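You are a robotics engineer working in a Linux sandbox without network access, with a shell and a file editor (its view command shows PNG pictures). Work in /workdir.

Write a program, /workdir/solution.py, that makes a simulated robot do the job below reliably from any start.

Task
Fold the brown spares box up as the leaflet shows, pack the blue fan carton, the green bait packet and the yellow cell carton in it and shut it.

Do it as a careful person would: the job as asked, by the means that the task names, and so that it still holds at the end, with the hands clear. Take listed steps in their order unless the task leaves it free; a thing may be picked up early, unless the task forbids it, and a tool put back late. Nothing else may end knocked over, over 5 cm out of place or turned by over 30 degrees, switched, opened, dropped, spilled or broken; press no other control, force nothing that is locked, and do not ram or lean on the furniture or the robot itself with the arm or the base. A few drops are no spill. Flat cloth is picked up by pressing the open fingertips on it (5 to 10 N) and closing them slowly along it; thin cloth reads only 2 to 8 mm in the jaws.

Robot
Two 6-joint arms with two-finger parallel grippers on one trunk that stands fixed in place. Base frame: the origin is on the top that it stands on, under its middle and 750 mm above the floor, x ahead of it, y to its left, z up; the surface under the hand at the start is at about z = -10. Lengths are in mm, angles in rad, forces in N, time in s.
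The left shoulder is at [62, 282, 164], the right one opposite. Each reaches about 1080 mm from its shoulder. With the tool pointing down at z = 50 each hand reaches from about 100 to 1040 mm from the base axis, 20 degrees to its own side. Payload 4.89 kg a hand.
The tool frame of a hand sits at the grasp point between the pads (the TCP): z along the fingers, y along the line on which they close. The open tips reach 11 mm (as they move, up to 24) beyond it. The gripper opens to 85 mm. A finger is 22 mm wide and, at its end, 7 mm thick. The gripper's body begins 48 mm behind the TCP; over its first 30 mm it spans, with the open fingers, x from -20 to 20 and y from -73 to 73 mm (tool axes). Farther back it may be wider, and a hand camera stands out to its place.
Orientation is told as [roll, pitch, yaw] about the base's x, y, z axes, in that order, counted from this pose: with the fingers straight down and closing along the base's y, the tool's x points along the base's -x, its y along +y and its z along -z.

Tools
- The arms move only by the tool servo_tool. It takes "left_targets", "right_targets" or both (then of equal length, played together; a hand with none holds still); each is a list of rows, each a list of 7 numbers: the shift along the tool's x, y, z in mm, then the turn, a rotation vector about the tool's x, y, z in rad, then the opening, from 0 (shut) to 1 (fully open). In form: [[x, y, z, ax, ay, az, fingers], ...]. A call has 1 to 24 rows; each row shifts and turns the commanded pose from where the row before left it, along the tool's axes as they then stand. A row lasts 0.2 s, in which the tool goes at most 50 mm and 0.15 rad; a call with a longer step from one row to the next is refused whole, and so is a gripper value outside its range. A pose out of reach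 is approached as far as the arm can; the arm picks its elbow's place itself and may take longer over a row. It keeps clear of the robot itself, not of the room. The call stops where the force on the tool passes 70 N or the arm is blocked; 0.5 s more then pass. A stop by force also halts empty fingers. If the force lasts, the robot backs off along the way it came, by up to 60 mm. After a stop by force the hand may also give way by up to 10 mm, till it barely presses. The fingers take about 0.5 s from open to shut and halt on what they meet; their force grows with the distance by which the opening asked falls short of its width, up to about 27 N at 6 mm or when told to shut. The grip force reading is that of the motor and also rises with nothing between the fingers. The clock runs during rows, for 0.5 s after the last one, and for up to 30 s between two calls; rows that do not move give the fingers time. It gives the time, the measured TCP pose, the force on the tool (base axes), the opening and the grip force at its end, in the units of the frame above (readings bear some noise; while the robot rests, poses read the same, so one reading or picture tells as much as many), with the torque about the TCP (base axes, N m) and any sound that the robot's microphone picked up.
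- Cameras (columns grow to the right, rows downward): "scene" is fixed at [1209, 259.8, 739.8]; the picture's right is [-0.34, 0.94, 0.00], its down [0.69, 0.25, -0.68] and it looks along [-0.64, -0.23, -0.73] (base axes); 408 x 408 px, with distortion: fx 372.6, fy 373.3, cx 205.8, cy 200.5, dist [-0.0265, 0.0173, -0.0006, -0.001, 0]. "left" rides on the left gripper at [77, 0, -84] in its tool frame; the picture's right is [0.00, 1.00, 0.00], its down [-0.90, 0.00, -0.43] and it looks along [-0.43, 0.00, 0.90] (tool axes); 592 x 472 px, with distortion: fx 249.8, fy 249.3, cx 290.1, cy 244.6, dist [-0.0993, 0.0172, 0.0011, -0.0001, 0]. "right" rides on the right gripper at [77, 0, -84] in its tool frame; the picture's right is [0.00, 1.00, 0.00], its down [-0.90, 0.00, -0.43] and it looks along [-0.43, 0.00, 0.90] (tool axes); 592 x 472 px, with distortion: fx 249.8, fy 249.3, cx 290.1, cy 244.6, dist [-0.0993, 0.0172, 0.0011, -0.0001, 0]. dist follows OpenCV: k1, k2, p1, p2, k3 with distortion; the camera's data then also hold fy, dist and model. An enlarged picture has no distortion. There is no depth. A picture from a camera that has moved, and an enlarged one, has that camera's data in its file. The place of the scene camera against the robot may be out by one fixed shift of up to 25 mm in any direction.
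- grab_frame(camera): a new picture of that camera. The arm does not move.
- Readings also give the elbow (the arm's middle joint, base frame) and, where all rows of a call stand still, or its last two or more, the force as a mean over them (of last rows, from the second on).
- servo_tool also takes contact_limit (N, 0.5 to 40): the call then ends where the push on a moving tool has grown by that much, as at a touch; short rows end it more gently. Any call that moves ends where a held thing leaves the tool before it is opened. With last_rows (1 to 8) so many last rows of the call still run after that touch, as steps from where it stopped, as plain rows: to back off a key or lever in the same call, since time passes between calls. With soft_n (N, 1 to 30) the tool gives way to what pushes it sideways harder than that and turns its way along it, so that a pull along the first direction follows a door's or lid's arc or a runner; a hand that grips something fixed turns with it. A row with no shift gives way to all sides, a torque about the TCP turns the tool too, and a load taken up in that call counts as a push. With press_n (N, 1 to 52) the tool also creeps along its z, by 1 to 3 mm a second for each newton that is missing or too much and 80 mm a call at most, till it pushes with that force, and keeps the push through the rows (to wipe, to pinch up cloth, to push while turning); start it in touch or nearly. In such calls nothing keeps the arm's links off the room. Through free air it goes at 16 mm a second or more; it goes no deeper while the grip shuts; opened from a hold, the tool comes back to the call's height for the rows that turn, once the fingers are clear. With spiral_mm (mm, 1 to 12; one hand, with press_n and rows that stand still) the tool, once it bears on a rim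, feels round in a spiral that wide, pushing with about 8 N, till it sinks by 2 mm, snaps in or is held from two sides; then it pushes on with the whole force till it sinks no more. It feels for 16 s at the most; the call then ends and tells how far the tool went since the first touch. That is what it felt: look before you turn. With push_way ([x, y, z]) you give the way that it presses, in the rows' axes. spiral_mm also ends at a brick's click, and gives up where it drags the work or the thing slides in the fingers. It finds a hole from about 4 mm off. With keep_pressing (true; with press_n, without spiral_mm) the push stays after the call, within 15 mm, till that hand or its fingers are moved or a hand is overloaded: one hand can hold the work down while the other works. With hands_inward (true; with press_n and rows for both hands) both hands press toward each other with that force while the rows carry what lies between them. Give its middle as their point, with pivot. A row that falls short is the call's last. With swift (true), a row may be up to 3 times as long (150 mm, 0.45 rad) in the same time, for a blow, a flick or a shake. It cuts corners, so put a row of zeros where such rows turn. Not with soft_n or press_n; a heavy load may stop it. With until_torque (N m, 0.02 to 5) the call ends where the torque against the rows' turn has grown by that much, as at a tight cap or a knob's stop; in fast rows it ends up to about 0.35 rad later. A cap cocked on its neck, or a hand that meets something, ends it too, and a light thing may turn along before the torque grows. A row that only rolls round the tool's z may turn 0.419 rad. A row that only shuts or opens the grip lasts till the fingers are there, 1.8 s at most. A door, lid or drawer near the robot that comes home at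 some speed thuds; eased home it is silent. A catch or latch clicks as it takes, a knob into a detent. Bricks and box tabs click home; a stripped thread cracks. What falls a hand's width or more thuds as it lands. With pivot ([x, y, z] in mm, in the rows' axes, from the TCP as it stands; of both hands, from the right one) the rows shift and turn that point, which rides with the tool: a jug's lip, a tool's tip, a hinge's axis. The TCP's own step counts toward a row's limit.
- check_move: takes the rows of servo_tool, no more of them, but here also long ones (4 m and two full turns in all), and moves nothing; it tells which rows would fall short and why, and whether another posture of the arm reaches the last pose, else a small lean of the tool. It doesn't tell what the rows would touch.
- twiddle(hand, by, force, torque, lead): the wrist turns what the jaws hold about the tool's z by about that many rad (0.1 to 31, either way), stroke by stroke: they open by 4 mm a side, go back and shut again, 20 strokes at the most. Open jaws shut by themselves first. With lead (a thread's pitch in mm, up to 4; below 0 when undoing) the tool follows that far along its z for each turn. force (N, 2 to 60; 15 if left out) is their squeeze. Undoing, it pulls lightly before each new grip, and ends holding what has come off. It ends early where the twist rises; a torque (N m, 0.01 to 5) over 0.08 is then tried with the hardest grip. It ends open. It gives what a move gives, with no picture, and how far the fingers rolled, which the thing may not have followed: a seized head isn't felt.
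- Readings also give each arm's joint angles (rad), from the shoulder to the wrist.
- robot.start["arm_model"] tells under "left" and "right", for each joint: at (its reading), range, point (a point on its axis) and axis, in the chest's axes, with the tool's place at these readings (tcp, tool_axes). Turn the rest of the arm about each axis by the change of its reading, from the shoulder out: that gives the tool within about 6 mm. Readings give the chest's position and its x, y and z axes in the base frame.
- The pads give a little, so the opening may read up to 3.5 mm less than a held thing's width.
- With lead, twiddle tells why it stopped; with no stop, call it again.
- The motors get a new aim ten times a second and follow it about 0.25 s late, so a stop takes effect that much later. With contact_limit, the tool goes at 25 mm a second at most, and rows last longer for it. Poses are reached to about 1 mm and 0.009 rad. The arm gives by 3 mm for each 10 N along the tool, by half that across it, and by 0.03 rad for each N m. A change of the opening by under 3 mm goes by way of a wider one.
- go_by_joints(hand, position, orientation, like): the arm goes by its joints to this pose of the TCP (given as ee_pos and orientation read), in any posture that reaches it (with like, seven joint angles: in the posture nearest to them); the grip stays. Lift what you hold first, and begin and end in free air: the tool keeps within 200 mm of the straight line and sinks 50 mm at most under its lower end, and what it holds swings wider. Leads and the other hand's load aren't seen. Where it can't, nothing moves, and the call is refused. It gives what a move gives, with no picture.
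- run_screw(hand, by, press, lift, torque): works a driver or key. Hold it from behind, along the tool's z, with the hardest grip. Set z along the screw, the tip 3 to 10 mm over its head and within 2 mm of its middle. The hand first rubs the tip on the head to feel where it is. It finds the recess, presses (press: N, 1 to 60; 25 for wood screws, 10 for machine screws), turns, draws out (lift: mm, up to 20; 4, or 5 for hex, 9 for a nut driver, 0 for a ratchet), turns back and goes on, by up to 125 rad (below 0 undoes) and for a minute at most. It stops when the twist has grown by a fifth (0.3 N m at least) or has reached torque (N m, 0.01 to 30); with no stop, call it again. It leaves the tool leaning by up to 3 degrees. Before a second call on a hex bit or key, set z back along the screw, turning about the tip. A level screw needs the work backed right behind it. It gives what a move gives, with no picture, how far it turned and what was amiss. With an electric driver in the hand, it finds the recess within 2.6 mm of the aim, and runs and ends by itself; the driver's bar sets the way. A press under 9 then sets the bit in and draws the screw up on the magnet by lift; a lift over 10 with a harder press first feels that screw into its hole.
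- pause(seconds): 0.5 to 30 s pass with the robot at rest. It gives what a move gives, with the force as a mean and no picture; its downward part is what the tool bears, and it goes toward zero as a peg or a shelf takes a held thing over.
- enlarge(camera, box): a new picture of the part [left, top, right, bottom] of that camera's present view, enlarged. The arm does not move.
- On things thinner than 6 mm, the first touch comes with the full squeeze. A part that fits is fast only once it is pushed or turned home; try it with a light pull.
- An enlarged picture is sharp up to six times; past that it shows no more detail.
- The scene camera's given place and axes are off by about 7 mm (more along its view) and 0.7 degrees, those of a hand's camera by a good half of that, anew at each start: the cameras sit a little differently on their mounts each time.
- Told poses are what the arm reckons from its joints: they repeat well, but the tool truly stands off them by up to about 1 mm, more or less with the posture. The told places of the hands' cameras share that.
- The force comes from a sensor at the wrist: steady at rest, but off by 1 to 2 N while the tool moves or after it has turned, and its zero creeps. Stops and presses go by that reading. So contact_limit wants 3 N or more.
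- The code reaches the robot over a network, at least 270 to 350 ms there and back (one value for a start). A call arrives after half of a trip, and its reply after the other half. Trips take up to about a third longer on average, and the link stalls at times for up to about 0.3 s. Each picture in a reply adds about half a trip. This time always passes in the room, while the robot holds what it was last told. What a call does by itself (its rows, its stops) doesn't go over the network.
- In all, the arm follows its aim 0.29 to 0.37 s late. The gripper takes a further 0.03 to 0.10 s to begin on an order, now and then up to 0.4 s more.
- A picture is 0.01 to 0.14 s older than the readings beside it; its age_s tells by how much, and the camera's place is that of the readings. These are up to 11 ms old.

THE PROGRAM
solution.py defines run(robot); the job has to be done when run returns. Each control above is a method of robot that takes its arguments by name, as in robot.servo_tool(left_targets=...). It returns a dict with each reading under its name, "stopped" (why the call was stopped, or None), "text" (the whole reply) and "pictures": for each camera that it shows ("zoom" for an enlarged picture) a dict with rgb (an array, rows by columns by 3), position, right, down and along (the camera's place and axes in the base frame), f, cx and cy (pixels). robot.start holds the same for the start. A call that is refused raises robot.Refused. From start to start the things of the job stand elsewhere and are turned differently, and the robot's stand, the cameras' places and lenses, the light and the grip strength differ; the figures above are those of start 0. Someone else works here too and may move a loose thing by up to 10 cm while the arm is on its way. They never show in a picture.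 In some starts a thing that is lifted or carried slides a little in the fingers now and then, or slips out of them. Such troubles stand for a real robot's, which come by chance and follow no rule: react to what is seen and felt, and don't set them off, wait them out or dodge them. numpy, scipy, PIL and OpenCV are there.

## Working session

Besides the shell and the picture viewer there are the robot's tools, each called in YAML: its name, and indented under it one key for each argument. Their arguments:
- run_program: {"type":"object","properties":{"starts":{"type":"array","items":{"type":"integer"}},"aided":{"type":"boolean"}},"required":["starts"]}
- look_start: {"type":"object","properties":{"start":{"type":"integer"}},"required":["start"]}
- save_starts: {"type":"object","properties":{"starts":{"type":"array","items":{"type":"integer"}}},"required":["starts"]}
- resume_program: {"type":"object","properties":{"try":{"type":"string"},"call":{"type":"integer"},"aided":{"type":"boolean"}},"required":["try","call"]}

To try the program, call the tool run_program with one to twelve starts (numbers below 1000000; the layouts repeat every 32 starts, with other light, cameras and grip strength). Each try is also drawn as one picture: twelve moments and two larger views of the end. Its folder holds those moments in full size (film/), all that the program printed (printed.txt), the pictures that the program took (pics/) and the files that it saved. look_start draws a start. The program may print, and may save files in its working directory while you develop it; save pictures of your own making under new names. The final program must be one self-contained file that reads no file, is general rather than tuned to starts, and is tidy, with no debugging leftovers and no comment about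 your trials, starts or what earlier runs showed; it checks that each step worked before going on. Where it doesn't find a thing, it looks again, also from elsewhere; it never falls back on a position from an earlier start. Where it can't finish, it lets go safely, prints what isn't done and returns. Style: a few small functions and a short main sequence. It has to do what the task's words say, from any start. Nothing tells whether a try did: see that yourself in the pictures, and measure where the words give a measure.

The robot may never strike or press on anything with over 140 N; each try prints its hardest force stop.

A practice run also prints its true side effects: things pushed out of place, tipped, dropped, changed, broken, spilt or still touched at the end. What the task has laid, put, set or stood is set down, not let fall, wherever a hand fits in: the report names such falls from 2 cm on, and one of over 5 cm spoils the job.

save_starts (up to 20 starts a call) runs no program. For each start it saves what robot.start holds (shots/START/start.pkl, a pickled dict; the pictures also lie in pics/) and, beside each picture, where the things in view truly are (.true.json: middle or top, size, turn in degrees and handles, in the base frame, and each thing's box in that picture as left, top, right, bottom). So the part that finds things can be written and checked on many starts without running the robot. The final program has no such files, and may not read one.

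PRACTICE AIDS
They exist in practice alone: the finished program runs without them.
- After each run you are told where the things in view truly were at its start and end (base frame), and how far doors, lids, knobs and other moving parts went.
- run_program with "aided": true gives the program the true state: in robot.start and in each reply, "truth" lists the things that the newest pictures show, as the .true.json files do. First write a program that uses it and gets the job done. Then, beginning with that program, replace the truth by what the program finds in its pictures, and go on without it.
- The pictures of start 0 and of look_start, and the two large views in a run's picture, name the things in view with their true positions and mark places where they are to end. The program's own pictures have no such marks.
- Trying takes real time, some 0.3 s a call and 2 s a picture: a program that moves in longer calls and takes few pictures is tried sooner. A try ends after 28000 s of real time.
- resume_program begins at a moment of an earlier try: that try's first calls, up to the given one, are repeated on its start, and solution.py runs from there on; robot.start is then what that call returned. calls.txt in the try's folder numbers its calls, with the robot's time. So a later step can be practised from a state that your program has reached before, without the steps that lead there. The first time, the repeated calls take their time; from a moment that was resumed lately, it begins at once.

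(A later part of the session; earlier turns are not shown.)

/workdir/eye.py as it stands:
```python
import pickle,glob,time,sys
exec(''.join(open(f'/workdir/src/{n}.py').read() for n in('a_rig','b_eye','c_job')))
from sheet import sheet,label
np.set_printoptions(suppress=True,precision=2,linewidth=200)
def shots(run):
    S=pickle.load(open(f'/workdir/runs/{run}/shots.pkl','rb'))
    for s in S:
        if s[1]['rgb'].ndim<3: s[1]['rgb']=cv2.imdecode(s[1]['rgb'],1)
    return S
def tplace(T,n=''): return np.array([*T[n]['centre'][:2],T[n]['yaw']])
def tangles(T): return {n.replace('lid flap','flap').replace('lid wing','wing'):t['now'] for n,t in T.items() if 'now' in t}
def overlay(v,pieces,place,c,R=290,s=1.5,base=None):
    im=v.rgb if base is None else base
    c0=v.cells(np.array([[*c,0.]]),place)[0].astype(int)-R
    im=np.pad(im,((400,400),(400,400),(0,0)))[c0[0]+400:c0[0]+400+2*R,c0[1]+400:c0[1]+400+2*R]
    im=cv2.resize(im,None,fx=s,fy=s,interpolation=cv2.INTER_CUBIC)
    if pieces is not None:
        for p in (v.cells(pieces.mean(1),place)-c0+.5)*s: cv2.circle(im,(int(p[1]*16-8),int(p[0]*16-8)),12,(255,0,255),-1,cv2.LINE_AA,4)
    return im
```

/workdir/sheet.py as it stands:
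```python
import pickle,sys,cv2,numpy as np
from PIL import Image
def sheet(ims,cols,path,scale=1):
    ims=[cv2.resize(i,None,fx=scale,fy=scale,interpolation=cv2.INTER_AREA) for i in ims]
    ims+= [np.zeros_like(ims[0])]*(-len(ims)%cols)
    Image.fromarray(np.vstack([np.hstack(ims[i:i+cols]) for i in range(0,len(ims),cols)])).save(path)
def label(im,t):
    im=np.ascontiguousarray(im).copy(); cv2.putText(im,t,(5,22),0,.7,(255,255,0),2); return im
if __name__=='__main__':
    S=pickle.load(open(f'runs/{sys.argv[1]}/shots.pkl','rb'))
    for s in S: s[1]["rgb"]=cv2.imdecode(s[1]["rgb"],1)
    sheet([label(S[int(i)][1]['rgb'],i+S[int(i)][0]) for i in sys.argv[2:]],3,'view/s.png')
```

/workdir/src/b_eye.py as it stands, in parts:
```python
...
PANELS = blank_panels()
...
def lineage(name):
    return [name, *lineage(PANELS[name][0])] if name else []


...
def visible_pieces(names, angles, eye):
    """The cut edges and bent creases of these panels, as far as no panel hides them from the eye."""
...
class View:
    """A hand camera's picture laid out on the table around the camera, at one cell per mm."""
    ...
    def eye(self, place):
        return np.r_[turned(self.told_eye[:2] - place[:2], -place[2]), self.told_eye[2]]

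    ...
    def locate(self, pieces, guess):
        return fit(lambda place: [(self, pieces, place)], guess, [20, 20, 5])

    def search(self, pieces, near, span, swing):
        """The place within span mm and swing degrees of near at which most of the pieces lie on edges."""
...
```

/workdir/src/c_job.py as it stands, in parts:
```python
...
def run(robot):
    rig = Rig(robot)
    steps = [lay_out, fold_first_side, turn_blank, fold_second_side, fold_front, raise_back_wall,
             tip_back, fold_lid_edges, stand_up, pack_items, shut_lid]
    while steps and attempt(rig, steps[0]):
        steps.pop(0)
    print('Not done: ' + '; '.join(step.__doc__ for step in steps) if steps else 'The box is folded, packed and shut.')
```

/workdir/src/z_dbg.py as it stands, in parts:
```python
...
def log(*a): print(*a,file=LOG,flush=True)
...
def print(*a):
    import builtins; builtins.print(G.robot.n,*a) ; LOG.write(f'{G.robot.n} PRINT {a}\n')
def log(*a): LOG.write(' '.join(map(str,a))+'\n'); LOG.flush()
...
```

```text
truly, at the end (base frame, mm): brown spares box middle [729.0, 125.0, -8.0], turned -20.0 degrees; blue fan carton middle [691.0, 122.0, 2.0], turned 70.0 degrees; brown spares box inside top [729.0, 126.0, -7.0], turned -20.0 degrees; green bait packet middle [765.0, 141.0, 2.0], turned 69.0 degrees; yellow cell carton middle [757.0, 95.0, 3.0], turned 71.0 degrees; brown spares box wall top middle [709.0, 69.0, 37.0], turned to 84.4 degrees (shut 90.0, open 0.0); brown spares box back wall middle [750.0, 184.0, 14.0], turned to 87.1 degrees (shut 90.0, open 0.0); brown spares box lid middle [731.0, 131.0, 37.0], turned to 92.2 degrees (shut 90.0, open 0.0); brown spares box lid flap middle [712.0, 77.0, 20.0], turned to 86.8 degrees (shut 90.0, open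 0.0); brown spares box front wall middle [708.0, 66.0, 14.0], turned to 89.4 degrees (shut 90.0, open 0.0); brown spares box inner wall middle [710.0, 73.0, 15.0], turned to 95.1 degrees (shut 90.0, open 0.0); brown spares box left back ear middle [695.0, 199.0, 14.0], turned to 89.4 degrees (shut 90.0, open 0.0); brown spares box right back ear middle [801.0, 161.0, 14.0], turned to 89.4 degrees (shut 90.0, open 0.0); brown spares box left lid wing middle [660.0, 154.0, 21.0], turned to 97.0 degrees (shut 90.0, open 0.0); brown spares box right lid wing middle [801.0, 104.0, 21.0], turned to 96.3 degrees (shut 90.0, open 0.0); brown spares box left side middle [652.0, 152.0, 14.0], turned to 89.7 degrees (shut 90.0, open 0.0)
truly, parts that move: brown spares box left front ear turns from 90 (shut) to 0 (open) degrees: -0 at the start, -42.1 to 135.9 on the way, 89.6 at the end; brown spares box right side turns from 90 (shut) to 0 (open) degrees: -0 at the start, -0 to 148.1 on the way, 89.6 at the end; brown spares box right back ear turns from 90 (shut) to 0 (open) degrees: 0 at the start, -34.4 to 156.7 on the way, 89.4 at the end; brown spares box right front ear turns from 90 (shut) to 0 (open) degrees: -0 at the start, -34.4 to 135.6 on the way, 89.6 at the end; brown spares box right lid wing turns from 90 (shut) to 0 (open) degrees: 0 at the start, 0 to 162.9 on the way, 96.3 at the end; brown spares box inner wall turns from 90 (shut) to 0 (open) degrees: 0 at the start, -1.5 to 109.5 on the way, 95.1 at the end; brown spares box back wall turns from 90 (shut) to 0 (open) degrees: -0 at the start, -0.1 to 90.6 on the way, 87.1 at the end; brown spares box left side turns from 90 (shut) to 0 (open) degrees: -0 at the start, -0 to 150 on the way, 89.7 at the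 end
334 The box is folded, packed and shut.

start 40: the program ran to its end; ended at 1042 s after 332 calls; force stops 0; side effects: none; picture: runs/061_start40/film.png
truly, at the start (base frame, mm): brown spares box middle [839.0, -50.0, -8.0], turned 29.0 degrees; blue fan carton middle [384.0, 54.0, 11.0], turned -89.0 degrees; brown spares box inside top [838.0, -49.0, -7.0], turned 29.0 degrees; green bait packet middle [468.0, 60.0, 11.0], turned -86.0 degrees; yellow cell carton middle [553.0, 66.0, 12.0], turned -83.0 degrees; brown spares box lid flap middle [722.0, 157.0, -8.0], turned to 0.0 degrees (shut 90.0, open 0.0); brown spares box left back ear middle [707.0, -28.0, -8.0], turned to 0.0 degrees (shut 90.0, open 0.0); brown spares box left side middle [748.0, -101.0, -8.0], turned to -0.0 degrees (shut 90.0, open 0.0); box leaflet middle [781.0, -366.0, 123.0], turned -162.0 degrees; narrow parts board middle [468.0, 60.0, -4.0], turned -86.0 degrees; brown spares box left lid wing middle [676.0, 49.0, -8.0], turned to 0.0 degrees (shut 90.0, open 0.0); brown spares box left front ear middle [790.0, -177.0, -8.0], turned to -0.0 degrees (shut 90.0, open 0.0); brown spares box lid middle [759.0, 92.0, -8.0], turned to -0.0 degrees (shut 90.0, open 0.0); brown spares box right lid wing middle [839.0, 140.0, -8.0], turned to 0.0 degrees (shut 90.0, open 0.0); brown spares box back wall middle [797.0, 23.0, -8.0], turned to -0.0 degrees (shut 90.0, open 0.0)
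truly, at the end (base frame, mm): brown spares box middle [732.0, 125.0, -8.0], turned -20.0 degrees; blue fan carton middle [695.0, 121.0, 2.0], turned -111.0 degrees; brown spares box inside top [733.0, 127.0, -7.0], turned -20.0 degrees; green bait packet middle [768.0, 141.0, 2.0], turned -110.0 degrees; yellow cell carton middle [760.0, 93.0, 3.0], turned -111.0 degrees; brown spares box wall top middle [712.0, 70.0, 37.0], turned to 85.5 degrees (shut 90.0, open 0.0); brown spares box back wall middle [754.0, 184.0, 14.0], turned to 87.2 degrees (shut 90.0, open 0.0); brown spares box lid middle [734.0, 132.0, 37.0], turned to 92.4 degrees (shut 90.0, open 0.0); brown spares box lid flap middle [715.0, 78.0, 19.0], turned to 86.9 degrees (shut 90.0, open 0.0); brown spares box front wall middle [711.0, 67.0, 14.0], turned to 89.4 degrees (shut 90.0, open 0.0); brown spares box left back ear middle [699.0, 200.0, 14.0], turned to 89.4 degrees (shut 90.0, open 0.0); brown spares box inner wall middle [713.0, 74.0, 15.0], turned to 93.7 degrees (shut 90.0, open 0.0); brown spares box right back ear middle [805.0, 161.0, 14.0], turned to 89.4 degrees (shut 90.0, open 0.0); brown spares box left lid wing middle [663.0, 155.0, 21.0], turned to 96.6 degrees (shut 90.0, open 0.0); brown spares box right lid wing middle [804.0, 104.0, 21.0], turned to 96.0 degrees (shut 90.0, open 0.0); brown spares box left side middle [655.0, 153.0, 14.0], turned to 89.9 degrees (shut 90.0, open 0.0)
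truly, parts that move: brown spares box lid flap turns from 90 (shut) to 0 (open) degrees: 0 at the start, 0 to 105.4 on the way, 86.9 at the end; brown spares box left back ear turns from 90 (shut) to 0 (open) degrees: 0 at the start, -48.6 to 157.1 on the way, 89.4 at the end; brown spares box left side turns from 90 (shut) to 0 (open) degrees: -0 at the start, -0 to 151.6 on the way, 89.9 at the end; brown spares box left lid wing turns from 90 (shut) to 0 (open) degrees: 0 at the start, 0 to 163.5 on the way, 96.6 at the end; brown spares box left front ear turns from 90 (shut) to 0 (open) degrees: -0 at the start, -48.7 to 135 on the way, 89.6 at the end; brown spares box lid turns from 90 (shut) to 0 (open) degrees: -0 at the start, -0.5 to 92.4 on the way, 92.4 at the end; brown spares box right lid wing turns from 90 (shut) to 0 (open) degrees: 0 at the start, 0 to 162.5 on the way, 96 at the end; brown spares box back wall turns from 90 (shut) to 0 (open) degrees: -0 at the start, -0.2 to 90.6 on the way, 87.2 at the end
36 Could not fold up the first side: a move fell short: out of reach.
332 The box is folded, packed and shut.

start 41: the program ran to its end; ended at 964 s after 320 calls; force stops 0; side effects: none; picture: runs/061_start41/film.png
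truly, at the start (base frame, mm): brown spares box middle [821.0, -67.0, -8.0], turned 87.0 degrees; blue fan carton middle [465.0, 0.0, 11.0], turned 101.0 degrees; brown spares box inside top [819.0, -67.0, -7.0], turned 87.0 degrees; green bait packet middle [382.0, -22.0, 11.0], turned 105.0 degrees; yellow cell carton middle [300.0, -44.0, 12.0], turned 108.0 degrees; box leaflet middle [804.0, -300.0, 123.0], turned -175.0 degrees; brown spares box left lid wing middle [650.0, -151.0, -8.0], turned to 0.0 degrees (shut 90.0, open 0.0); brown spares box right lid wing middle [661.0, 36.0, -8.0], turned to 0.0 degrees (shut 90.0, open 0.0); brown spares box left back ear middle [732.0, -166.0, -8.0], turned to 0.0 degrees (shut 90.0, open 0.0); brown spares box right back ear middle [743.0, 42.0, -8.0], turned to 0.0 degrees (shut 90.0, open 0.0); brown spares box left side middle [815.0, -171.0, -8.0], turned to -0.0 degrees (shut 90.0, open 0.0); brown spares box lid middle [658.0, -58.0, -8.0], turned to -0.0 degrees (shut 90.0, open 0.0); brown spares box lid flap middle [584.0, -53.0, -8.0], turned to 0.0 degrees (shut 90.0, open 0.0); brown spares box right side middle [827.0, 37.0, -8.0], turned to -0.0 degrees (shut 90.0, open 0.0); brown spares box back wall middle [737.0, -62.0, -8.0], turned to 0.0 degrees (shut 90.0, open 0.0); brown spares box left front ear middle [902.0, -176.0, -8.0], turned to -0.0 degrees (shut 90.0, open 0.0)
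truly, at the end (base frame, mm): brown spares box middle [730.0, 124.0, -8.0], turned -20.0 degrees; blue fan carton middle [692.0, 122.0, 2.0], turned 71.0 degrees; brown spares box inside top [731.0, 126.0, -7.0], turned -20.0 degrees; green bait packet middle [766.0, 142.0, 2.0], turned 70.0 degrees; yellow cell carton middle [759.0, 94.0, 3.0], turned 70.0 degrees; brown spares box wall top middle [711.0, 69.0, 37.0], turned to 85.6 degrees (shut 90.0, open 0.0); brown spares box back wall middle [752.0, 183.0, 14.0], turned to 87.2 degrees (shut 90.0, open 0.0); brown spares box lid middle [733.0, 131.0, 37.0], turned to 92.4 degrees (shut 90.0, open 0.0); brown spares box lid flap middle [713.0, 77.0, 19.0], turned to 86.8 degrees (shut 90.0, open 0.0); brown spares box front wall middle [709.0, 66.0, 14.0], turned to 89.4 degrees (shut 90.0, open 0.0); brown spares box left back ear middle [698.0, 198.0, 14.0], turned to 89.4 degrees (shut 90.0, open 0.0); brown spares box inner wall middle [712.0, 73.0, 15.0], turned to 93.7 degrees (shut 90.0, open 0.0); brown spares box right back ear middle [803.0, 160.0, 14.0], turned to 89.4 degrees (shut 90.0, open 0.0); brown spares box left lid wing middle [661.0, 154.0, 21.0], turned to 96.9 degrees (shut 90.0, open 0.0); brown spares box right lid wing middle [803.0, 103.0, 21.0], turned to 96.2 degrees (shut 90.0, open 0.0); brown spares box left side middle [654.0, 152.0, 14.0], turned to 90.1 degrees (shut 90.0, open 0.0)
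truly, parts that move: brown spares box left lid wing turns from 90 (shut) to 0 (open) degrees: 0 at the start, 0 to 163.8 on the way, 96.9 at the end; brown spares box right lid wing turns from 90 (shut) to 0 (open) degrees: 0 at the start, 0 to 162.7 on the way, 96.2 at the end; brown spares box left back ear turns from 90 (shut) to 0 (open) degrees: 0 at the start, -56 to 156.2 on the way, 89.4 at the end; brown spares box right back ear turns from 90 (shut) to 0 (open) degrees: 0 at the start, -36.8 to 158 on the way, 89.4 at the end; brown spares box left side turns from 90 (shut) to 0 (open) degrees: -0 at the start, -0 to 153.7 on the way, 90.1 at the end; brown spares box lid turns from 90 (shut) to 0 (open) degrees: -0 at the start, -0.5 to 92.4 on the way, 92.4 at the end; brown spares box lid flap turns from 90 (shut) to 0 (open) degrees: 0 at the start, 0 to 103.6 on the way, 86.8 at the end; brown spares box right side turns from 90 (shut) to 0 (open) degrees: -0 at the start, -0 to 148.7 on the way, 89.8 at the end
320 The box is folded, packed and shut.

start 42: the program ran to its end; ended at 959 s after 316 calls; force stops 0; side effects: none; picture: runs/061_start42/film.png
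truly, at the start (base frame, mm): brown spares box middle [747.0, 51.0, -8.0], turned -95.0 degrees; blue fan carton middle [427.0, -75.0, 11.0], turned -35.0 degrees; brown spares box inside top [749.0, 51.0, -7.0], turned -95.0 degrees; green bait packet middle [472.0, -2.0, 11.0], turned -31.0 degrees; yellow cell carton middle [516.0, 71.0, 12.0], turned -28.0 degrees; box leaflet middle [720.0, -331.0, 123.0], turned 168.0 degrees; brown spares box right front ear middle [651.0, -45.0, -8.0], turned to -0.0 degrees (shut 90.0, open 0.0); narrow parts board middle [472.0, -2.0, -4.0], turned -31.0 degrees; brown spares box left front ear middle [671.0, 163.0, -8.0], turned to -0.0 degrees (shut 90.0, open 0.0); brown spares box left side middle [757.0, 155.0, -8.0], turned to -0.0 degrees (shut 90.0, open 0.0); brown spares box right side middle [737.0, -53.0, -8.0], turned to -0.0 degrees (shut 90.0, open 0.0); brown spares box inner wall middle [612.0, 64.0, -8.0], turned to 0.0 degrees (shut 90.0, open 0.0); brown spares box wall top middle [638.0, 61.0, -8.0], turned to -0.0 degrees (shut 90.0, open 0.0); brown spares box front wall middle [663.0, 59.0, -8.0], turned to -0.0 degrees (shut 90.0, open 0.0); brown spares box left back ear middle [840.0, 146.0, -8.0], turned to 0.0 degrees (shut 90.0, open 0.0); brown spares box right back ear middle [821.0, -61.0, -8.0], turned to 0.0 degrees (shut 90.0, open 0.0)
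truly, at the end (base frame, mm): brown spares box middle [732.0, 122.0, -8.0], turned -20.0 degrees; blue fan carton middle [695.0, 121.0, 2.0], turned -20.0 degrees; brown spares box inside top [732.0, 124.0, -7.0], turned -20.0 degrees; green bait packet middle [767.0, 140.0, 2.0], turned -109.0 degrees; yellow cell carton middle [760.0, 91.0, 3.0], turned -110.0 degrees; brown spares box wall top middle [712.0, 67.0, 37.0], turned to 86.1 degrees (shut 90.0, open 0.0); brown spares box back wall middle [753.0, 181.0, 14.0], turned to 87.2 degrees (shut 90.0, open 0.0); brown spares box lid middle [734.0, 129.0, 37.0], turned to 92.4 degrees (shut 90.0, open 0.0); brown spares box lid flap middle [715.0, 74.0, 19.0], turned to 86.0 degrees (shut 90.0, open 0.0); brown spares box front wall middle [711.0, 64.0, 14.0], turned to 89.4 degrees (shut 90.0, open 0.0); brown spares box inner wall middle [713.0, 70.0, 15.0], turned to 94.1 degrees (shut 90.0, open 0.0); brown spares box left back ear middle [698.0, 196.0, 14.0], turned to 89.4 degrees (shut 90.0, open 0.0); brown spares box right back ear middle [804.0, 158.0, 14.0], turned to 89.4 degrees (shut 90.0, open 0.0); brown spares box left lid wing middle [663.0, 151.0, 21.0], turned to 97.1 degrees (shut 90.0, open 0.0); brown spares box right lid wing middle [804.0, 101.0, 21.0], turned to 97.5 degrees (shut 90.0, open 0.0); brown spares box left side middle [655.0, 149.0, 14.0], turned to 90.0 degrees (shut 90.0, open 0.0)
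truly, parts that move: brown spares box right front ear turns from 90 (shut) to 0 (open) degrees: -0 at the start, -40.5 to 135.1 on the way, 89.6 at the end; brown spares box left front ear turns from 90 (shut) to 0 (open) degrees: -0 at the start, -38 to 136.5 on the way, 89.6 at the end; brown spares box left side turns from 90 (shut) to 0 (open) degrees: -0 at the start, -0 to 148.9 on the way, 90 at the end; brown spares box right side turns from 90 (shut) to 0 (open) degrees: -0 at the start, -0 to 149.6 on the way, 89.7 at the end; brown spares box inner wall turns from 90 (shut) to 0 (open) degrees: 0 at the start, -1.5 to 108.8 on the way, 94.1 at the end; brown spares box wall top turns from 90 (shut) to 0 (open) degrees: -0 at the start, -0 to 98.1 on the way, 86.1 at the end; brown spares box front wall turns from 90 (shut) to 0 (open) degrees: -0 at the start, -0.1 to 90.5 on the way, 89.4 at the end; brown spares box left back ear turns from 90 (shut) to 0 (open) degrees: 0 at the start, -37.9 to 156.2 on the way, 89.4 at the end
316 The box is folded, packed and shut.

start 46: the program ran to its end; ended at 1012 s after 316 calls; force stops 0; side effects: none; picture: runs/061_start46/film.png
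truly, at the start (base frame, mm): brown spares box middle [740.0, 50.0, -8.0], turned -108.0 degrees; blue fan carton middle [326.0, -105.0, 11.0], turned -58.0 degrees; brown spares box inside top [741.0, 50.0, -7.0], turned -108.0 degrees; green bait packet middle [395.0, -56.0, 11.0], turned -55.0 degrees; yellow cell carton middle [465.0, -7.0, 12.0], turned -52.0 degrees; brown spares box inner wall middle [611.0, 93.0, -8.0], turned to 0.0 degrees (shut 90.0, open 0.0); brown spares box left front ear middle [690.0, 176.0, -8.0], turned to -0.0 degrees (shut 90.0, open 0.0); brown spares box wall top middle [635.0, 85.0, -8.0], turned to -0.0 degrees (shut 90.0, open 0.0); brown spares box front wall middle [660.0, 77.0, -8.0], turned to -0.0 degrees (shut 90.0, open 0.0); brown spares box left side middle [772.0, 149.0, -8.0], turned to 0.0 degrees (shut 90.0, open 0.0); box leaflet middle [706.0, -330.0, 123.0], turned 171.0 degrees; brown spares box right front ear middle [625.0, -22.0, -8.0], turned to -0.0 degrees (shut 90.0, open 0.0); brown spares box right side middle [707.0, -49.0, -8.0], turned to 0.0 degrees (shut 90.0, open 0.0); brown spares box left back ear middle [851.0, 123.0, -8.0], turned to 0.0 degrees (shut 90.0, open 0.0); narrow parts board middle [395.0, -56.0, -4.0], turned -55.0 degrees; brown spares box back wall middle [820.0, 24.0, -8.0], turned to -0.0 degrees (shut 90.0, open 0.0)
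truly, at the end (base frame, mm): brown spares box middle [730.0, 123.0, -8.0], turned -20.0 degrees; blue fan carton middle [693.0, 122.0, 2.0], turned -111.0 degrees; brown spares box inside top [731.0, 124.0, -7.0], turned -20.0 degrees; green bait packet middle [768.0, 139.0, 2.0], turned -110.0 degrees; yellow cell carton middle [759.0, 93.0, 3.0], turned -110.0 degrees; brown spares box wall top middle [711.0, 68.0, 37.0], turned to 86.5 degrees (shut 90.0, open 0.0); brown spares box back wall middle [752.0, 182.0, 14.0], turned to 87.2 degrees (shut 90.0, open 0.0); brown spares box lid middle [733.0, 129.0, 37.0], turned to 92.4 degrees (shut 90.0, open 0.0); brown spares box lid flap middle [713.0, 75.0, 19.0], turned to 86.6 degrees (shut 90.0, open 0.0); brown spares box front wall middle [709.0, 64.0, 14.0], turned to 89.4 degrees (shut 90.0, open 0.0); brown spares box inner wall middle [712.0, 71.0, 15.0], turned to 93.0 degrees (shut 90.0, open 0.0); brown spares box left back ear middle [698.0, 197.0, 14.0], turned to 89.4 degrees (shut 90.0, open 0.0); brown spares box right back ear middle [803.0, 158.0, 14.0], turned to 89.4 degrees (shut 90.0, open 0.0); brown spares box left lid wing middle [662.0, 152.0, 21.0], turned to 97.1 degrees (shut 90.0, open 0.0); brown spares box right lid wing middle [802.0, 101.0, 21.0], turned to 97.0 degrees (shut 90.0, open 0.0); brown spares box left side middle [654.0, 150.0, 14.0], turned to 89.8 degrees (shut 90.0, open 0.0)
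truly, parts that move: brown spares box inner wall turns from 90 (shut) to 0 (open) degrees: 0 at the start, -1.3 to 109.4 on the way, 93 at the end; brown spares box left front ear turns from 90 (shut) to 0 (open) degrees: -0 at the start, -44.8 to 138 on the way, 89.6 at the end; brown spares box wall top turns from 90 (shut) to 0 (open) degrees: -0 at the start, -0 to 98.4 on the way, 86.5 at the end; brown spares box front wall turns from 90 (shut) to 0 (open) degrees: -0 at the start, -0.1 to 90.5 on the way, 89.4 at the end; brown spares box left side turns from 90 (shut) to 0 (open) degrees: 0 at the start, 0 to 150.6 on the way, 89.8 at the end; brown spares box right front ear turns from 90 (shut) to 0 (open) degrees: -0 at the start, -36.1 to 136.8 on the way, 89.6 at the end; brown spares box right side turns from 90 (shut) to 0 (open) degrees: 0 at the start, 0 to 148.5 on the way, 89.6 at the end; brown spares box left back ear turns from 90 (shut) to 0 (open) degrees: 0 at the start, -44.7 to 155 on the way, 89.4 at the end
316 The box is folded, packed and shut.

start 47: the program ran to its end; ended at 1025 s after 327 calls; force stops 0; side effects: none; picture: runs/061_start47/film.png
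truly, at the start (base frame, mm): brown spares box middle [780.0, 47.0, -8.0], turned 121.0 degrees; blue fan carton middle [337.0, -105.0, 11.0], turned -112.0 degrees; brown spares box inside top [778.0, 46.0, -7.0], turned 121.0 degrees; green bait packet middle [418.0, -132.0, 11.0], turned -109.0 degrees; yellow cell carton middle [499.0, -159.0, 12.0], turned -105.0 degrees; box leaflet middle [701.0, -366.0, 123.0], turned 173.0 degrees; brown spares box left lid wing middle [687.0, -120.0, -8.0], turned to 0.0 degrees (shut 90.0, open 0.0); brown spares box lid flap middle [577.0, -77.0, -8.0], turned to 0.0 degrees (shut 90.0, open 0.0); brown spares box left back ear middle [762.0, -86.0, -8.0], turned to 0.0 degrees (shut 90.0, open 0.0); brown spares box lid middle [640.0, -38.0, -8.0], turned to -0.0 degrees (shut 90.0, open 0.0); brown spares box right back ear middle [654.0, 92.0, -8.0], turned to 0.0 degrees (shut 90.0, open 0.0); brown spares box right lid wing middle [589.0, 40.0, -8.0], turned to 0.0 degrees (shut 90.0, open 0.0); narrow parts board middle [418.0, -132.0, -4.0], turned -109.0 degrees; brown spares box right side middle [725.0, 136.0, -8.0], turned to -0.0 degrees (shut 90.0, open 0.0); brown spares box back wall middle [708.0, 3.0, -8.0], turned to -0.0 degrees (shut 90.0, open 0.0); brown spares box left side middle [834.0, -42.0, -8.0], turned to -0.0 degrees (shut 90.0, open 0.0)
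truly, at the end (base frame, mm): brown spares box middle [731.0, 124.0, -8.0], turned -20.0 degrees; blue fan carton middle [693.0, 125.0, 2.0], turned -110.0 degrees; brown spares box inside top [731.0, 126.0, -7.0], turned -20.0 degrees; green bait packet middle [767.0, 142.0, 2.0], turned -111.0 degrees; yellow cell carton middle [758.0, 93.0, 3.0], turned -110.0 degrees; brown spares box wall top middle [710.0, 70.0, 37.0], turned to 85.9 degrees (shut 90.0, open 0.0); brown spares box back wall middle [753.0, 183.0, 14.0], turned to 87.2 degrees (shut 90.0, open 0.0); brown spares box lid middle [733.0, 131.0, 37.0], turned to 92.4 degrees (shut 90.0, open 0.0); brown spares box lid flap middle [713.0, 77.0, 19.0], turned to 86.8 degrees (shut 90.0, open 0.0); brown spares box front wall middle [709.0, 66.0, 14.0], turned to 89.4 degrees (shut 90.0, open 0.0); brown spares box inner wall middle [712.0, 73.0, 15.0], turned to 93.4 degrees (shut 90.0, open 0.0); brown spares box left back ear middle [699.0, 199.0, 14.0], turned to 89.4 degrees (shut 90.0, open 0.0); brown spares box right back ear middle [804.0, 160.0, 14.0], turned to 89.4 degrees (shut 90.0, open 0.0); brown spares box left lid wing middle [662.0, 155.0, 21.0], turned to 96.9 degrees (shut 90.0, open 0.0); brown spares box right lid wing middle [803.0, 102.0, 21.0], turned to 96.9 degrees (shut 90.0, open 0.0); brown spares box left side middle [654.0, 153.0, 14.0], turned to 89.9 degrees (shut 90.0, open 0.0)
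truly, parts that move: brown spares box left lid wing turns from 90 (shut) to 0 (open) degrees: 0 at the start, 0 to 163.9 on the way, 96.9 at the end; brown spares box lid flap turns from 90 (shut) to 0 (open) degrees: 0 at the start, 0 to 109.9 on the way, 86.8 at the end; brown spares box left back ear turns from 90 (shut) to 0 (open) degrees: 0 at the start, -48.6 to 158.3 on the way, 89.4 at the end; brown spares box lid turns from 90 (shut) to 0 (open) degrees: -0 at the start, -0.4 to 92.4 on the way, 92.4 at the end; brown spares box right back ear turns from 90 (shut) to 0 (open) degrees: 0 at the start, -46.1 to 155.6 on the way, 89.4 at the end; brown spares box right lid wing turns from 90 (shut) to 0 (open) degrees: 0 at the start, 0 to 163.9 on the way, 96.9 at the end; brown spares box right side turns from 90 (shut) to 0 (open) degrees: -0 at the start, -0 to 151 on the way, 89.8 at the end; brown spares box back wall turns from 90 (shut) to 0 (open) degrees: -0 at the start, -0.1 to 90.6 on the way, 87.2 at the end
327 The box is folded, packed and shut.

start 48: the program ran to its end; ended at 984 s after 325 calls; force stops 0; side effects: none; picture: runs/061_start48/film.png
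truly, at the start (base frame, mm): brown spares box middle [631.0, -118.0, -8.0], turned -84.0 degrees; blue fan carton middle [278.0, -32.0, 11.0], turned -76.0 degrees; brown spares box inside top [633.0, -118.0, -7.0], turned -84.0 degrees; green bait packet middle [359.0, -7.0, 11.0], turned -73.0 degrees; yellow cell carton middle [440.0, 18.0, 12.0], turned -69.0 degrees; box leaflet middle [740.0, -359.0, 123.0], turned -169.0 degrees; brown spares box right front ear middle [556.0, -231.0, -8.0], turned to -0.0 degrees (shut 90.0, open 0.0); brown spares box right side middle [643.0, -222.0, -8.0], turned to -0.0 degrees (shut 90.0, open 0.0); brown spares box right back ear middle [726.0, -212.0, -8.0], turned to 0.0 degrees (shut 90.0, open 0.0); brown spares box front wall middle [548.0, -127.0, -8.0], turned to -0.0 degrees (shut 90.0, open 0.0); brown spares box wall top middle [522.0, -130.0, -8.0], turned to -0.0 degrees (shut 90.0, open 0.0); brown spares box inner wall middle [497.0, -133.0, -8.0], turned to 0.0 degrees (shut 90.0, open 0.0); brown spares box left side middle [620.0, -15.0, -8.0], turned to -0.0 degrees (shut 90.0, open 0.0); brown spares box left front ear middle [534.0, -24.0, -8.0], turned to -0.0 degrees (shut 90.0, open 0.0); brown spares box right lid wing middle [807.0, -193.0, -8.0], turned to 0.0 degrees (shut 90.0, open 0.0); brown spares box back wall middle [715.0, -109.0, -8.0], turned to -0.0 degrees (shut 90.0, open 0.0)
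truly, at the end (base frame, mm): brown spares box middle [732.0, 125.0, -8.0], turned -20.0 degrees; blue fan carton middle [693.0, 125.0, 2.0], turned -112.0 degrees; brown spares box inside top [732.0, 127.0, -7.0], turned -20.0 degrees; green bait packet middle [766.0, 143.0, 2.0], turned -110.0 degrees; yellow cell carton middle [757.0, 95.0, 3.0], turned -110.0 degrees; brown spares box wall top middle [711.0, 70.0, 37.0], turned to 85.2 degrees (shut 90.0, open 0.0); brown spares box back wall middle [754.0, 184.0, 14.0], turned to 87.2 degrees (shut 90.0, open 0.0); brown spares box lid middle [734.0, 132.0, 37.0], turned to 92.4 degrees (shut 90.0, open 0.0); brown spares box lid flap middle [714.0, 78.0, 19.0], turned to 86.9 degrees (shut 90.0, open 0.0); brown spares box front wall middle [710.0, 67.0, 14.0], turned to 89.4 degrees (shut 90.0, open 0.0); brown spares box left back ear middle [699.0, 200.0, 14.0], turned to 89.4 degrees (shut 90.0, open 0.0); brown spares box inner wall middle [713.0, 74.0, 15.0], turned to 94.0 degrees (shut 90.0, open 0.0); brown spares box right back ear middle [805.0, 161.0, 14.0], turned to 89.3 degrees (shut 90.0, open 0.0); brown spares box left lid wing middle [663.0, 156.0, 21.0], turned to 96.8 degrees (shut 90.0, open 0.0); brown spares box right lid wing middle [804.0, 103.0, 21.0], turned to 96.4 degrees (shut 90.0, open 0.0); brown spares box left side middle [655.0, 154.0, 14.0], turned to 89.8 degrees (shut 90.0, open 0.0)
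truly, parts that move: brown spares box right front ear turns from 90 (shut) to 0 (open) degrees: -0 at the start, -44.6 to 135 on the way, 89.6 at the end; brown spares box right side turns from 90 (shut) to 0 (open) degrees: -0 at the start, -0 to 150.6 on the way, 89.1 at the end; brown spares box right back ear turns from 90 (shut) to 0 (open) degrees: 0 at the start, -44.5 to 158.3 on the way, 89.3 at the end; brown spares box front wall turns from 90 (shut) to 0 (open) degrees: -0 at the start, -0 to 90.7 on the way, 89.4 at the end; brown spares box wall top turns from 90 (shut) to 0 (open) degrees: -0 at the start, -0 to 98.5 on the way, 85.2 at the end; brown spares box inner wall turns from 90 (shut) to 0 (open) degrees: 0 at the start, 0 to 109.3 on the way, 94 at the end; brown spares box left side turns from 90 (shut) to 0 (open) degrees: -0 at the start, -0 to 152.2 on the way, 89.8 at the end; brown spares box left front ear turns from 90 (shut) to 0 (open) degrees: -0 at the start, -50.8 to 136.1 on the way, 89.6 at the end
325 The box is folded, packed and shut.
```

```bash
cd /workdir; grep -B8 -A4 "36 PRINT" runs/061_start40/log.txt | cut -c1-200; grep -A12 "STEP fold_first" runs/061_start40/log.txt | tail -5 | cut -c1-150;  grep -h '  !' runs/061*/log.txt runs/058*/log.txt | sed 's/^  ! [0-9]* //; s/[0-9.]\+/N/g' | sort | uniq -c | sort -rn | cut -c1-200 | head; python - <<'E'
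import glob,re
for d in sorted(glob.glob('runs/061*')):
    L=open(d+'/log.txt').read(); 
    seg=L[L.index('STEP raise_back'):L.index('STEP pack')]
    print(d[-2:], 'bw',re.findall(r'bw=(\d+)',seg)[-6:], 'holdF',re.findall(r'press r.* F(\d+)',seg), 'slideF',max(map(int,re.findall(r'slide l.* F(\d+)',seg))), 'wt',re.findall(r'wt=(\d+)',seg),'bend',[b for b in re.findall(r'BEND [a-z ]+ (\d+) true (\d+)',seg)][2:])
E
```

```text
29 hover r(600.4 -39.5 199.6) g85 F1
30 hold r(-31.9 -27.9 110.1) g0 F2
31 press r(-31.8 -28.2 15.9) g0 F1
32 press r(-32.1 -27.0 7.2) g0 F38 box=(821,113,29,0)
33 hover l(754.5 191.1 180.7) g83 F2
34 LOOK 10 [820.7 112.7  29.3] err [-0.3  0.7  0.3] q 0.26 0.26
  ! 36 ['left hand out of reach, approached as far as the arm can: row 4 (row 4: joint 3 at its end (1 is at the should']
36 lift_edge l(62.2 3.2 77.3) g0 F6
36 PRINT ('Could not fold up the first side: a move fell short: out of reach.',)
  ! 37 ['left hand out of reach, approached as far as the arm can: row 2 (row 2: joint 3 at its end (1 is at the should']
37 withdraw l(141.6 11.4 96.1) g12 F6
39 hover l(560.4 400.2 249.1) g85 F0
40 withdraw r(-36.8 -28.5 170.1) g0 F1 box=(819,110,29,0)
36 lift_edge l(62.2 3.2 77.3) g0 F6
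36 PRINT ('Could not fold up the first side: a move fell short: out of reach.',)
  ! 37 ['left hand out of reach, approached as far as the arm can: row 2 (row 2: joint 3 at its end (1 is at the should']
37 withdraw l(141.6 11.4 96.1) g12 F6
39 hover l(560.4 400.2 249.1) g85 F0
    100 ['stopped in row N (left hand): the force on the tool changed by as much as was asked; the commanded pose now l']
     35 ['stopped in row N (right hand): the held thing left the tool; the commanded pose is now the measured one']
     21 ['heard: click, click']
      3 ['heard: click, click', 'stopped in row N (right hand): the held thing left the tool; the commanded pose is now the measured one']
      2 ['left hand out of reach, approached as far as the arm can: row N (row N: joint N at its end (N is at the should']
32 bw ['47', '45'] holdF ['1', '30'] slideF 9 wt [] bend [('97', '97'), ('99', '97'), ('53', '53')]
33 bw ['46', '44', '46', '44'] holdF ['1', '31'] slideF 6 wt [] bend [('95', '96'), ('97', '97'), ('55', '54')]
34 bw ['46', '44', '46', '44'] holdF ['1', '31'] slideF 6 wt [] bend [('99', '97'), ('97', '97'), ('55', '54')]
36 bw ['46', '44', '46', '44'] holdF ['1', '31'] slideF 4 wt [] bend [('97', '97'), ('99', '98'), ('53', '53')]
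37 bw ['47', '45'] holdF ['0', '30'] slideF 9 wt [] bend [('97', '97'), ('99', '98'), ('55', '54')]
38 bw ['47', '45', '43'] holdF ['2', '28'] slideF 3 wt [] bend [('97', '97'), ('99', '97'), ('53', '54')]
40 bw ['46', '44', '46', '44'] holdF ['2', '31'] slideF 9 wt [] bend [('97', '96'), ('97', '97'), ('55', '53')]
41 bw ['46', '44', '46', '44'] holdF ['2', '32'] slideF 7 wt [] bend [('97', '97'), ('99', '97'), ('59', '54')]
42 bw ['46', '44', '46', '44'] holdF ['2', '31'] slideF 11 wt [] bend [('99', '98'), ('97', '97'), ('53', '54')]
46 bw ['47', '45'] holdF ['2', '30'] slideF 10 wt [] bend [('97', '97'), ('99', '98'), ('53', '54')]
47 bw ['46', '44', '46', '44'] holdF ['2', '28'] slideF 10 wt [] bend [('95', '97'), ('99', '97'), ('55', '53')]
48 bw ['46', '44', '46', '44'] holdF ['2', '30'] slideF 7 wt [] bend [('99', '97'), ('97', '97'), ('61', '55')]
```

```bash
cd /workdir && OMP_NUM_THREADS=1 python t11.py 061
```

```text
lay_out l 15 | [ 0.  -0.2] [2.6 1.4 0.4] q0.35 | [ 0.  -0.2] [2.6 1.4 0.4] q0.35
fold_first_side l 13 | [-0.  -0.1] [2.6 1.4 0.4] q0.25 | [-0.  -0.1] [2.6 1.4 0.4] q0.24
turn_blank l 24 | [-0.1 -0.5] [2.5 1.9 0.6] q0.30 | [-0.  -0.5] [2.7 1.9 0.6] q0.30
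fold_second_side l 12 | [ 0.  -0.2] [1.4 1.5 0.5] q0.22 | [ 0.1 -0.2] [1.7 1.4 0.5] q0.22
fold_front r 12 | [ 0.2 -0.9] [1.2 1.8 0.6] q0.24 | [ 0.4 -0.9] [1.4 1.8 0.6] q0.23
raise_back_wall r 12 | [-0.4 -0.6] [2.4 1.8 0.8] q0.26 | [-0.1 -0.7] [1.9 1.8 0.9] q0.25
raise_back_wall l 12 | [-0.1  0.9] [2.  3.5 0.5] q0.22 | [0.1 1.2] [1.6 3.8 0.4] q0.21
tip_back l 12 | [-0.2  2. ] [3.4 4.4 0.4] q0.26 | [1.3 2.2] [3.1 4.6 0.4] q0.24
fold_lid_edges l 48 | [-0.4  0.7] [3.8 3.5 2. ] q0.19 | [-0.8  0.8] [4.3 3.5 1.1] q0.19
stand_up l 12 | [-0.4 -0.2] [2.2 3.6 1.3] q0.22 | [-0.7  1.1] [1.9 3.2 0.4] q0.23
pack_items l 48 | [0.7 1.1] [3.1 3.6 1. ] q0.22 | [0.9 0.8] [2.6 3.4 0.8] q0.24
shut_lid r 12 | [ 1.1 -0.4] [2.9 1.6 0.8] q0.27 | [1.1 0.1] [3.  1.3 0.6] q0.26
```

```bash
cd /workdir && cat > t12.py <<'E'
"""offline: match of the upright and the tipped shape"""
from eye import *
def one(run):
    out=[]; L=open(f'runs/{run}/log.txt').read()
    steps=[(int(n),s) for n,s in re.findall(r'(\d+) STEP (\w+)',L)]; seen=set()
    for tag,p,T,t in shots(run):
        st=[s for n,s in steps if n<p['n']][-1]
        if tag!='view_box' or st not in('tip_back','fold_lid_edges','stand_up','pack_items') or st in seen: continue
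        seen.add(st); v=View(p,p['mount']); tp=p['place']; r=[]
        for tip in (0,46):
            A={**p['angles'],'base':tip,'back wall':46-tip}
            P=visible_pieces([n for n in PANELS if all(k=='base' or A.get(k,0) in(0,90) for k in lineage(n))],A,v.eye(tp))
            r.append(max(v.locate(P,g)[1] for g in(tp,v.search(P,tp,120,24))))
        out.append((run[:3]+st,r))
    return out
if __name__=='__main__':
    from multiprocessing import Pool
    O=sum(Pool(2).map(one,[d[5:] for a in sys.argv[1:] for d in glob.glob(f'runs/{a}*')]),[])
    for tag in dict.fromkeys(o[0] for o in O): print(tag,*['%d/%d'%tuple(100*np.array(o[1])) for o in O if o[0]==tag])
E
OMP_NUM_THREADS=1 python t12.py 061 059; python - <<'E'
import glob,re,numpy as np
for d in sorted(glob.glob('runs/05[0-9]*')+glob.glob('runs/061*')):
    try: L=open(d+'/log.txt').read()
    except: continue
    o=[];last={}
    for l in L.split('\n'):
        for k,v in re.findall(r'(box|blu|gre|yel)=\(([^)]*)\)',l):
            v=np.array(v.split(','),float)
            if k in last and np.hypot(*(v-last[k])[:2])>9 and l.split()[1] not in(('slide','drag_to_berth') if k=='box' else ('set_down',)) and (k!='box' or v[3]+last[k][3]==0): o.append(f"{l.split()[0]}{l.split()[1]}:{k}{(v-last[k])[:2].astype(int)}")
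            last[k]=v
    n=len(re.findall(r'lower l',L))
    if o or n>6: print(d[5:],n,*o[:4])
E
```

```text
061tip_back 27/5 26/6 28/6 28/5 23/5 25/5 29/4 25/7 26/5 28/5 29/7 25/5
061fold_lid_edges 12/29 16/31 16/31 15/31 13/27 15/28 17/32 11/28 15/29 14/29 18/33 13/27
061stand_up 16/26 15/27 17/29 16/27 13/23 12/26 18/28 13/25 13/25 17/26 17/29 14/25
061pack_items 27/7 27/3 28/5 30/5 24/3 25/4 30/4 27/4 27/5 27/4 29/6 26/3
059tip_back 30/6
059fold_lid_edges 33/8
050_start11 8 276pick:yel[ 68 -22]
050_start18 0 208pinch:box[12 18] 215pinch:box[ 7 12]
050_start3 6 224pinch:box[ 6 14] 330shut_lid:blu[5 8] 330shut_lid:yel[5 9] 335shut_lid:box[ 5 15]
050_start4 0 200pinch:box[10 18] 206pinch:box[16 26]
051_start10 0 53slide:yel[ 3 -9] 55slide:blu[-7 -7] 55slide:yel[ -2 -10] 56slide:yel[  1 -10]
051_start45 7
056_start10 6 257hover:yel[-12 -29]
056_start6 6 308shut_lid:box[5 8] 308shut_lid:gre[4 9] 308shut_lid:yel[4 9]
057_start15 6 263hover:yel[-25  18]
057_start27 6 242hover:gre[ 7 26] 244hover:gre[10 44]
```

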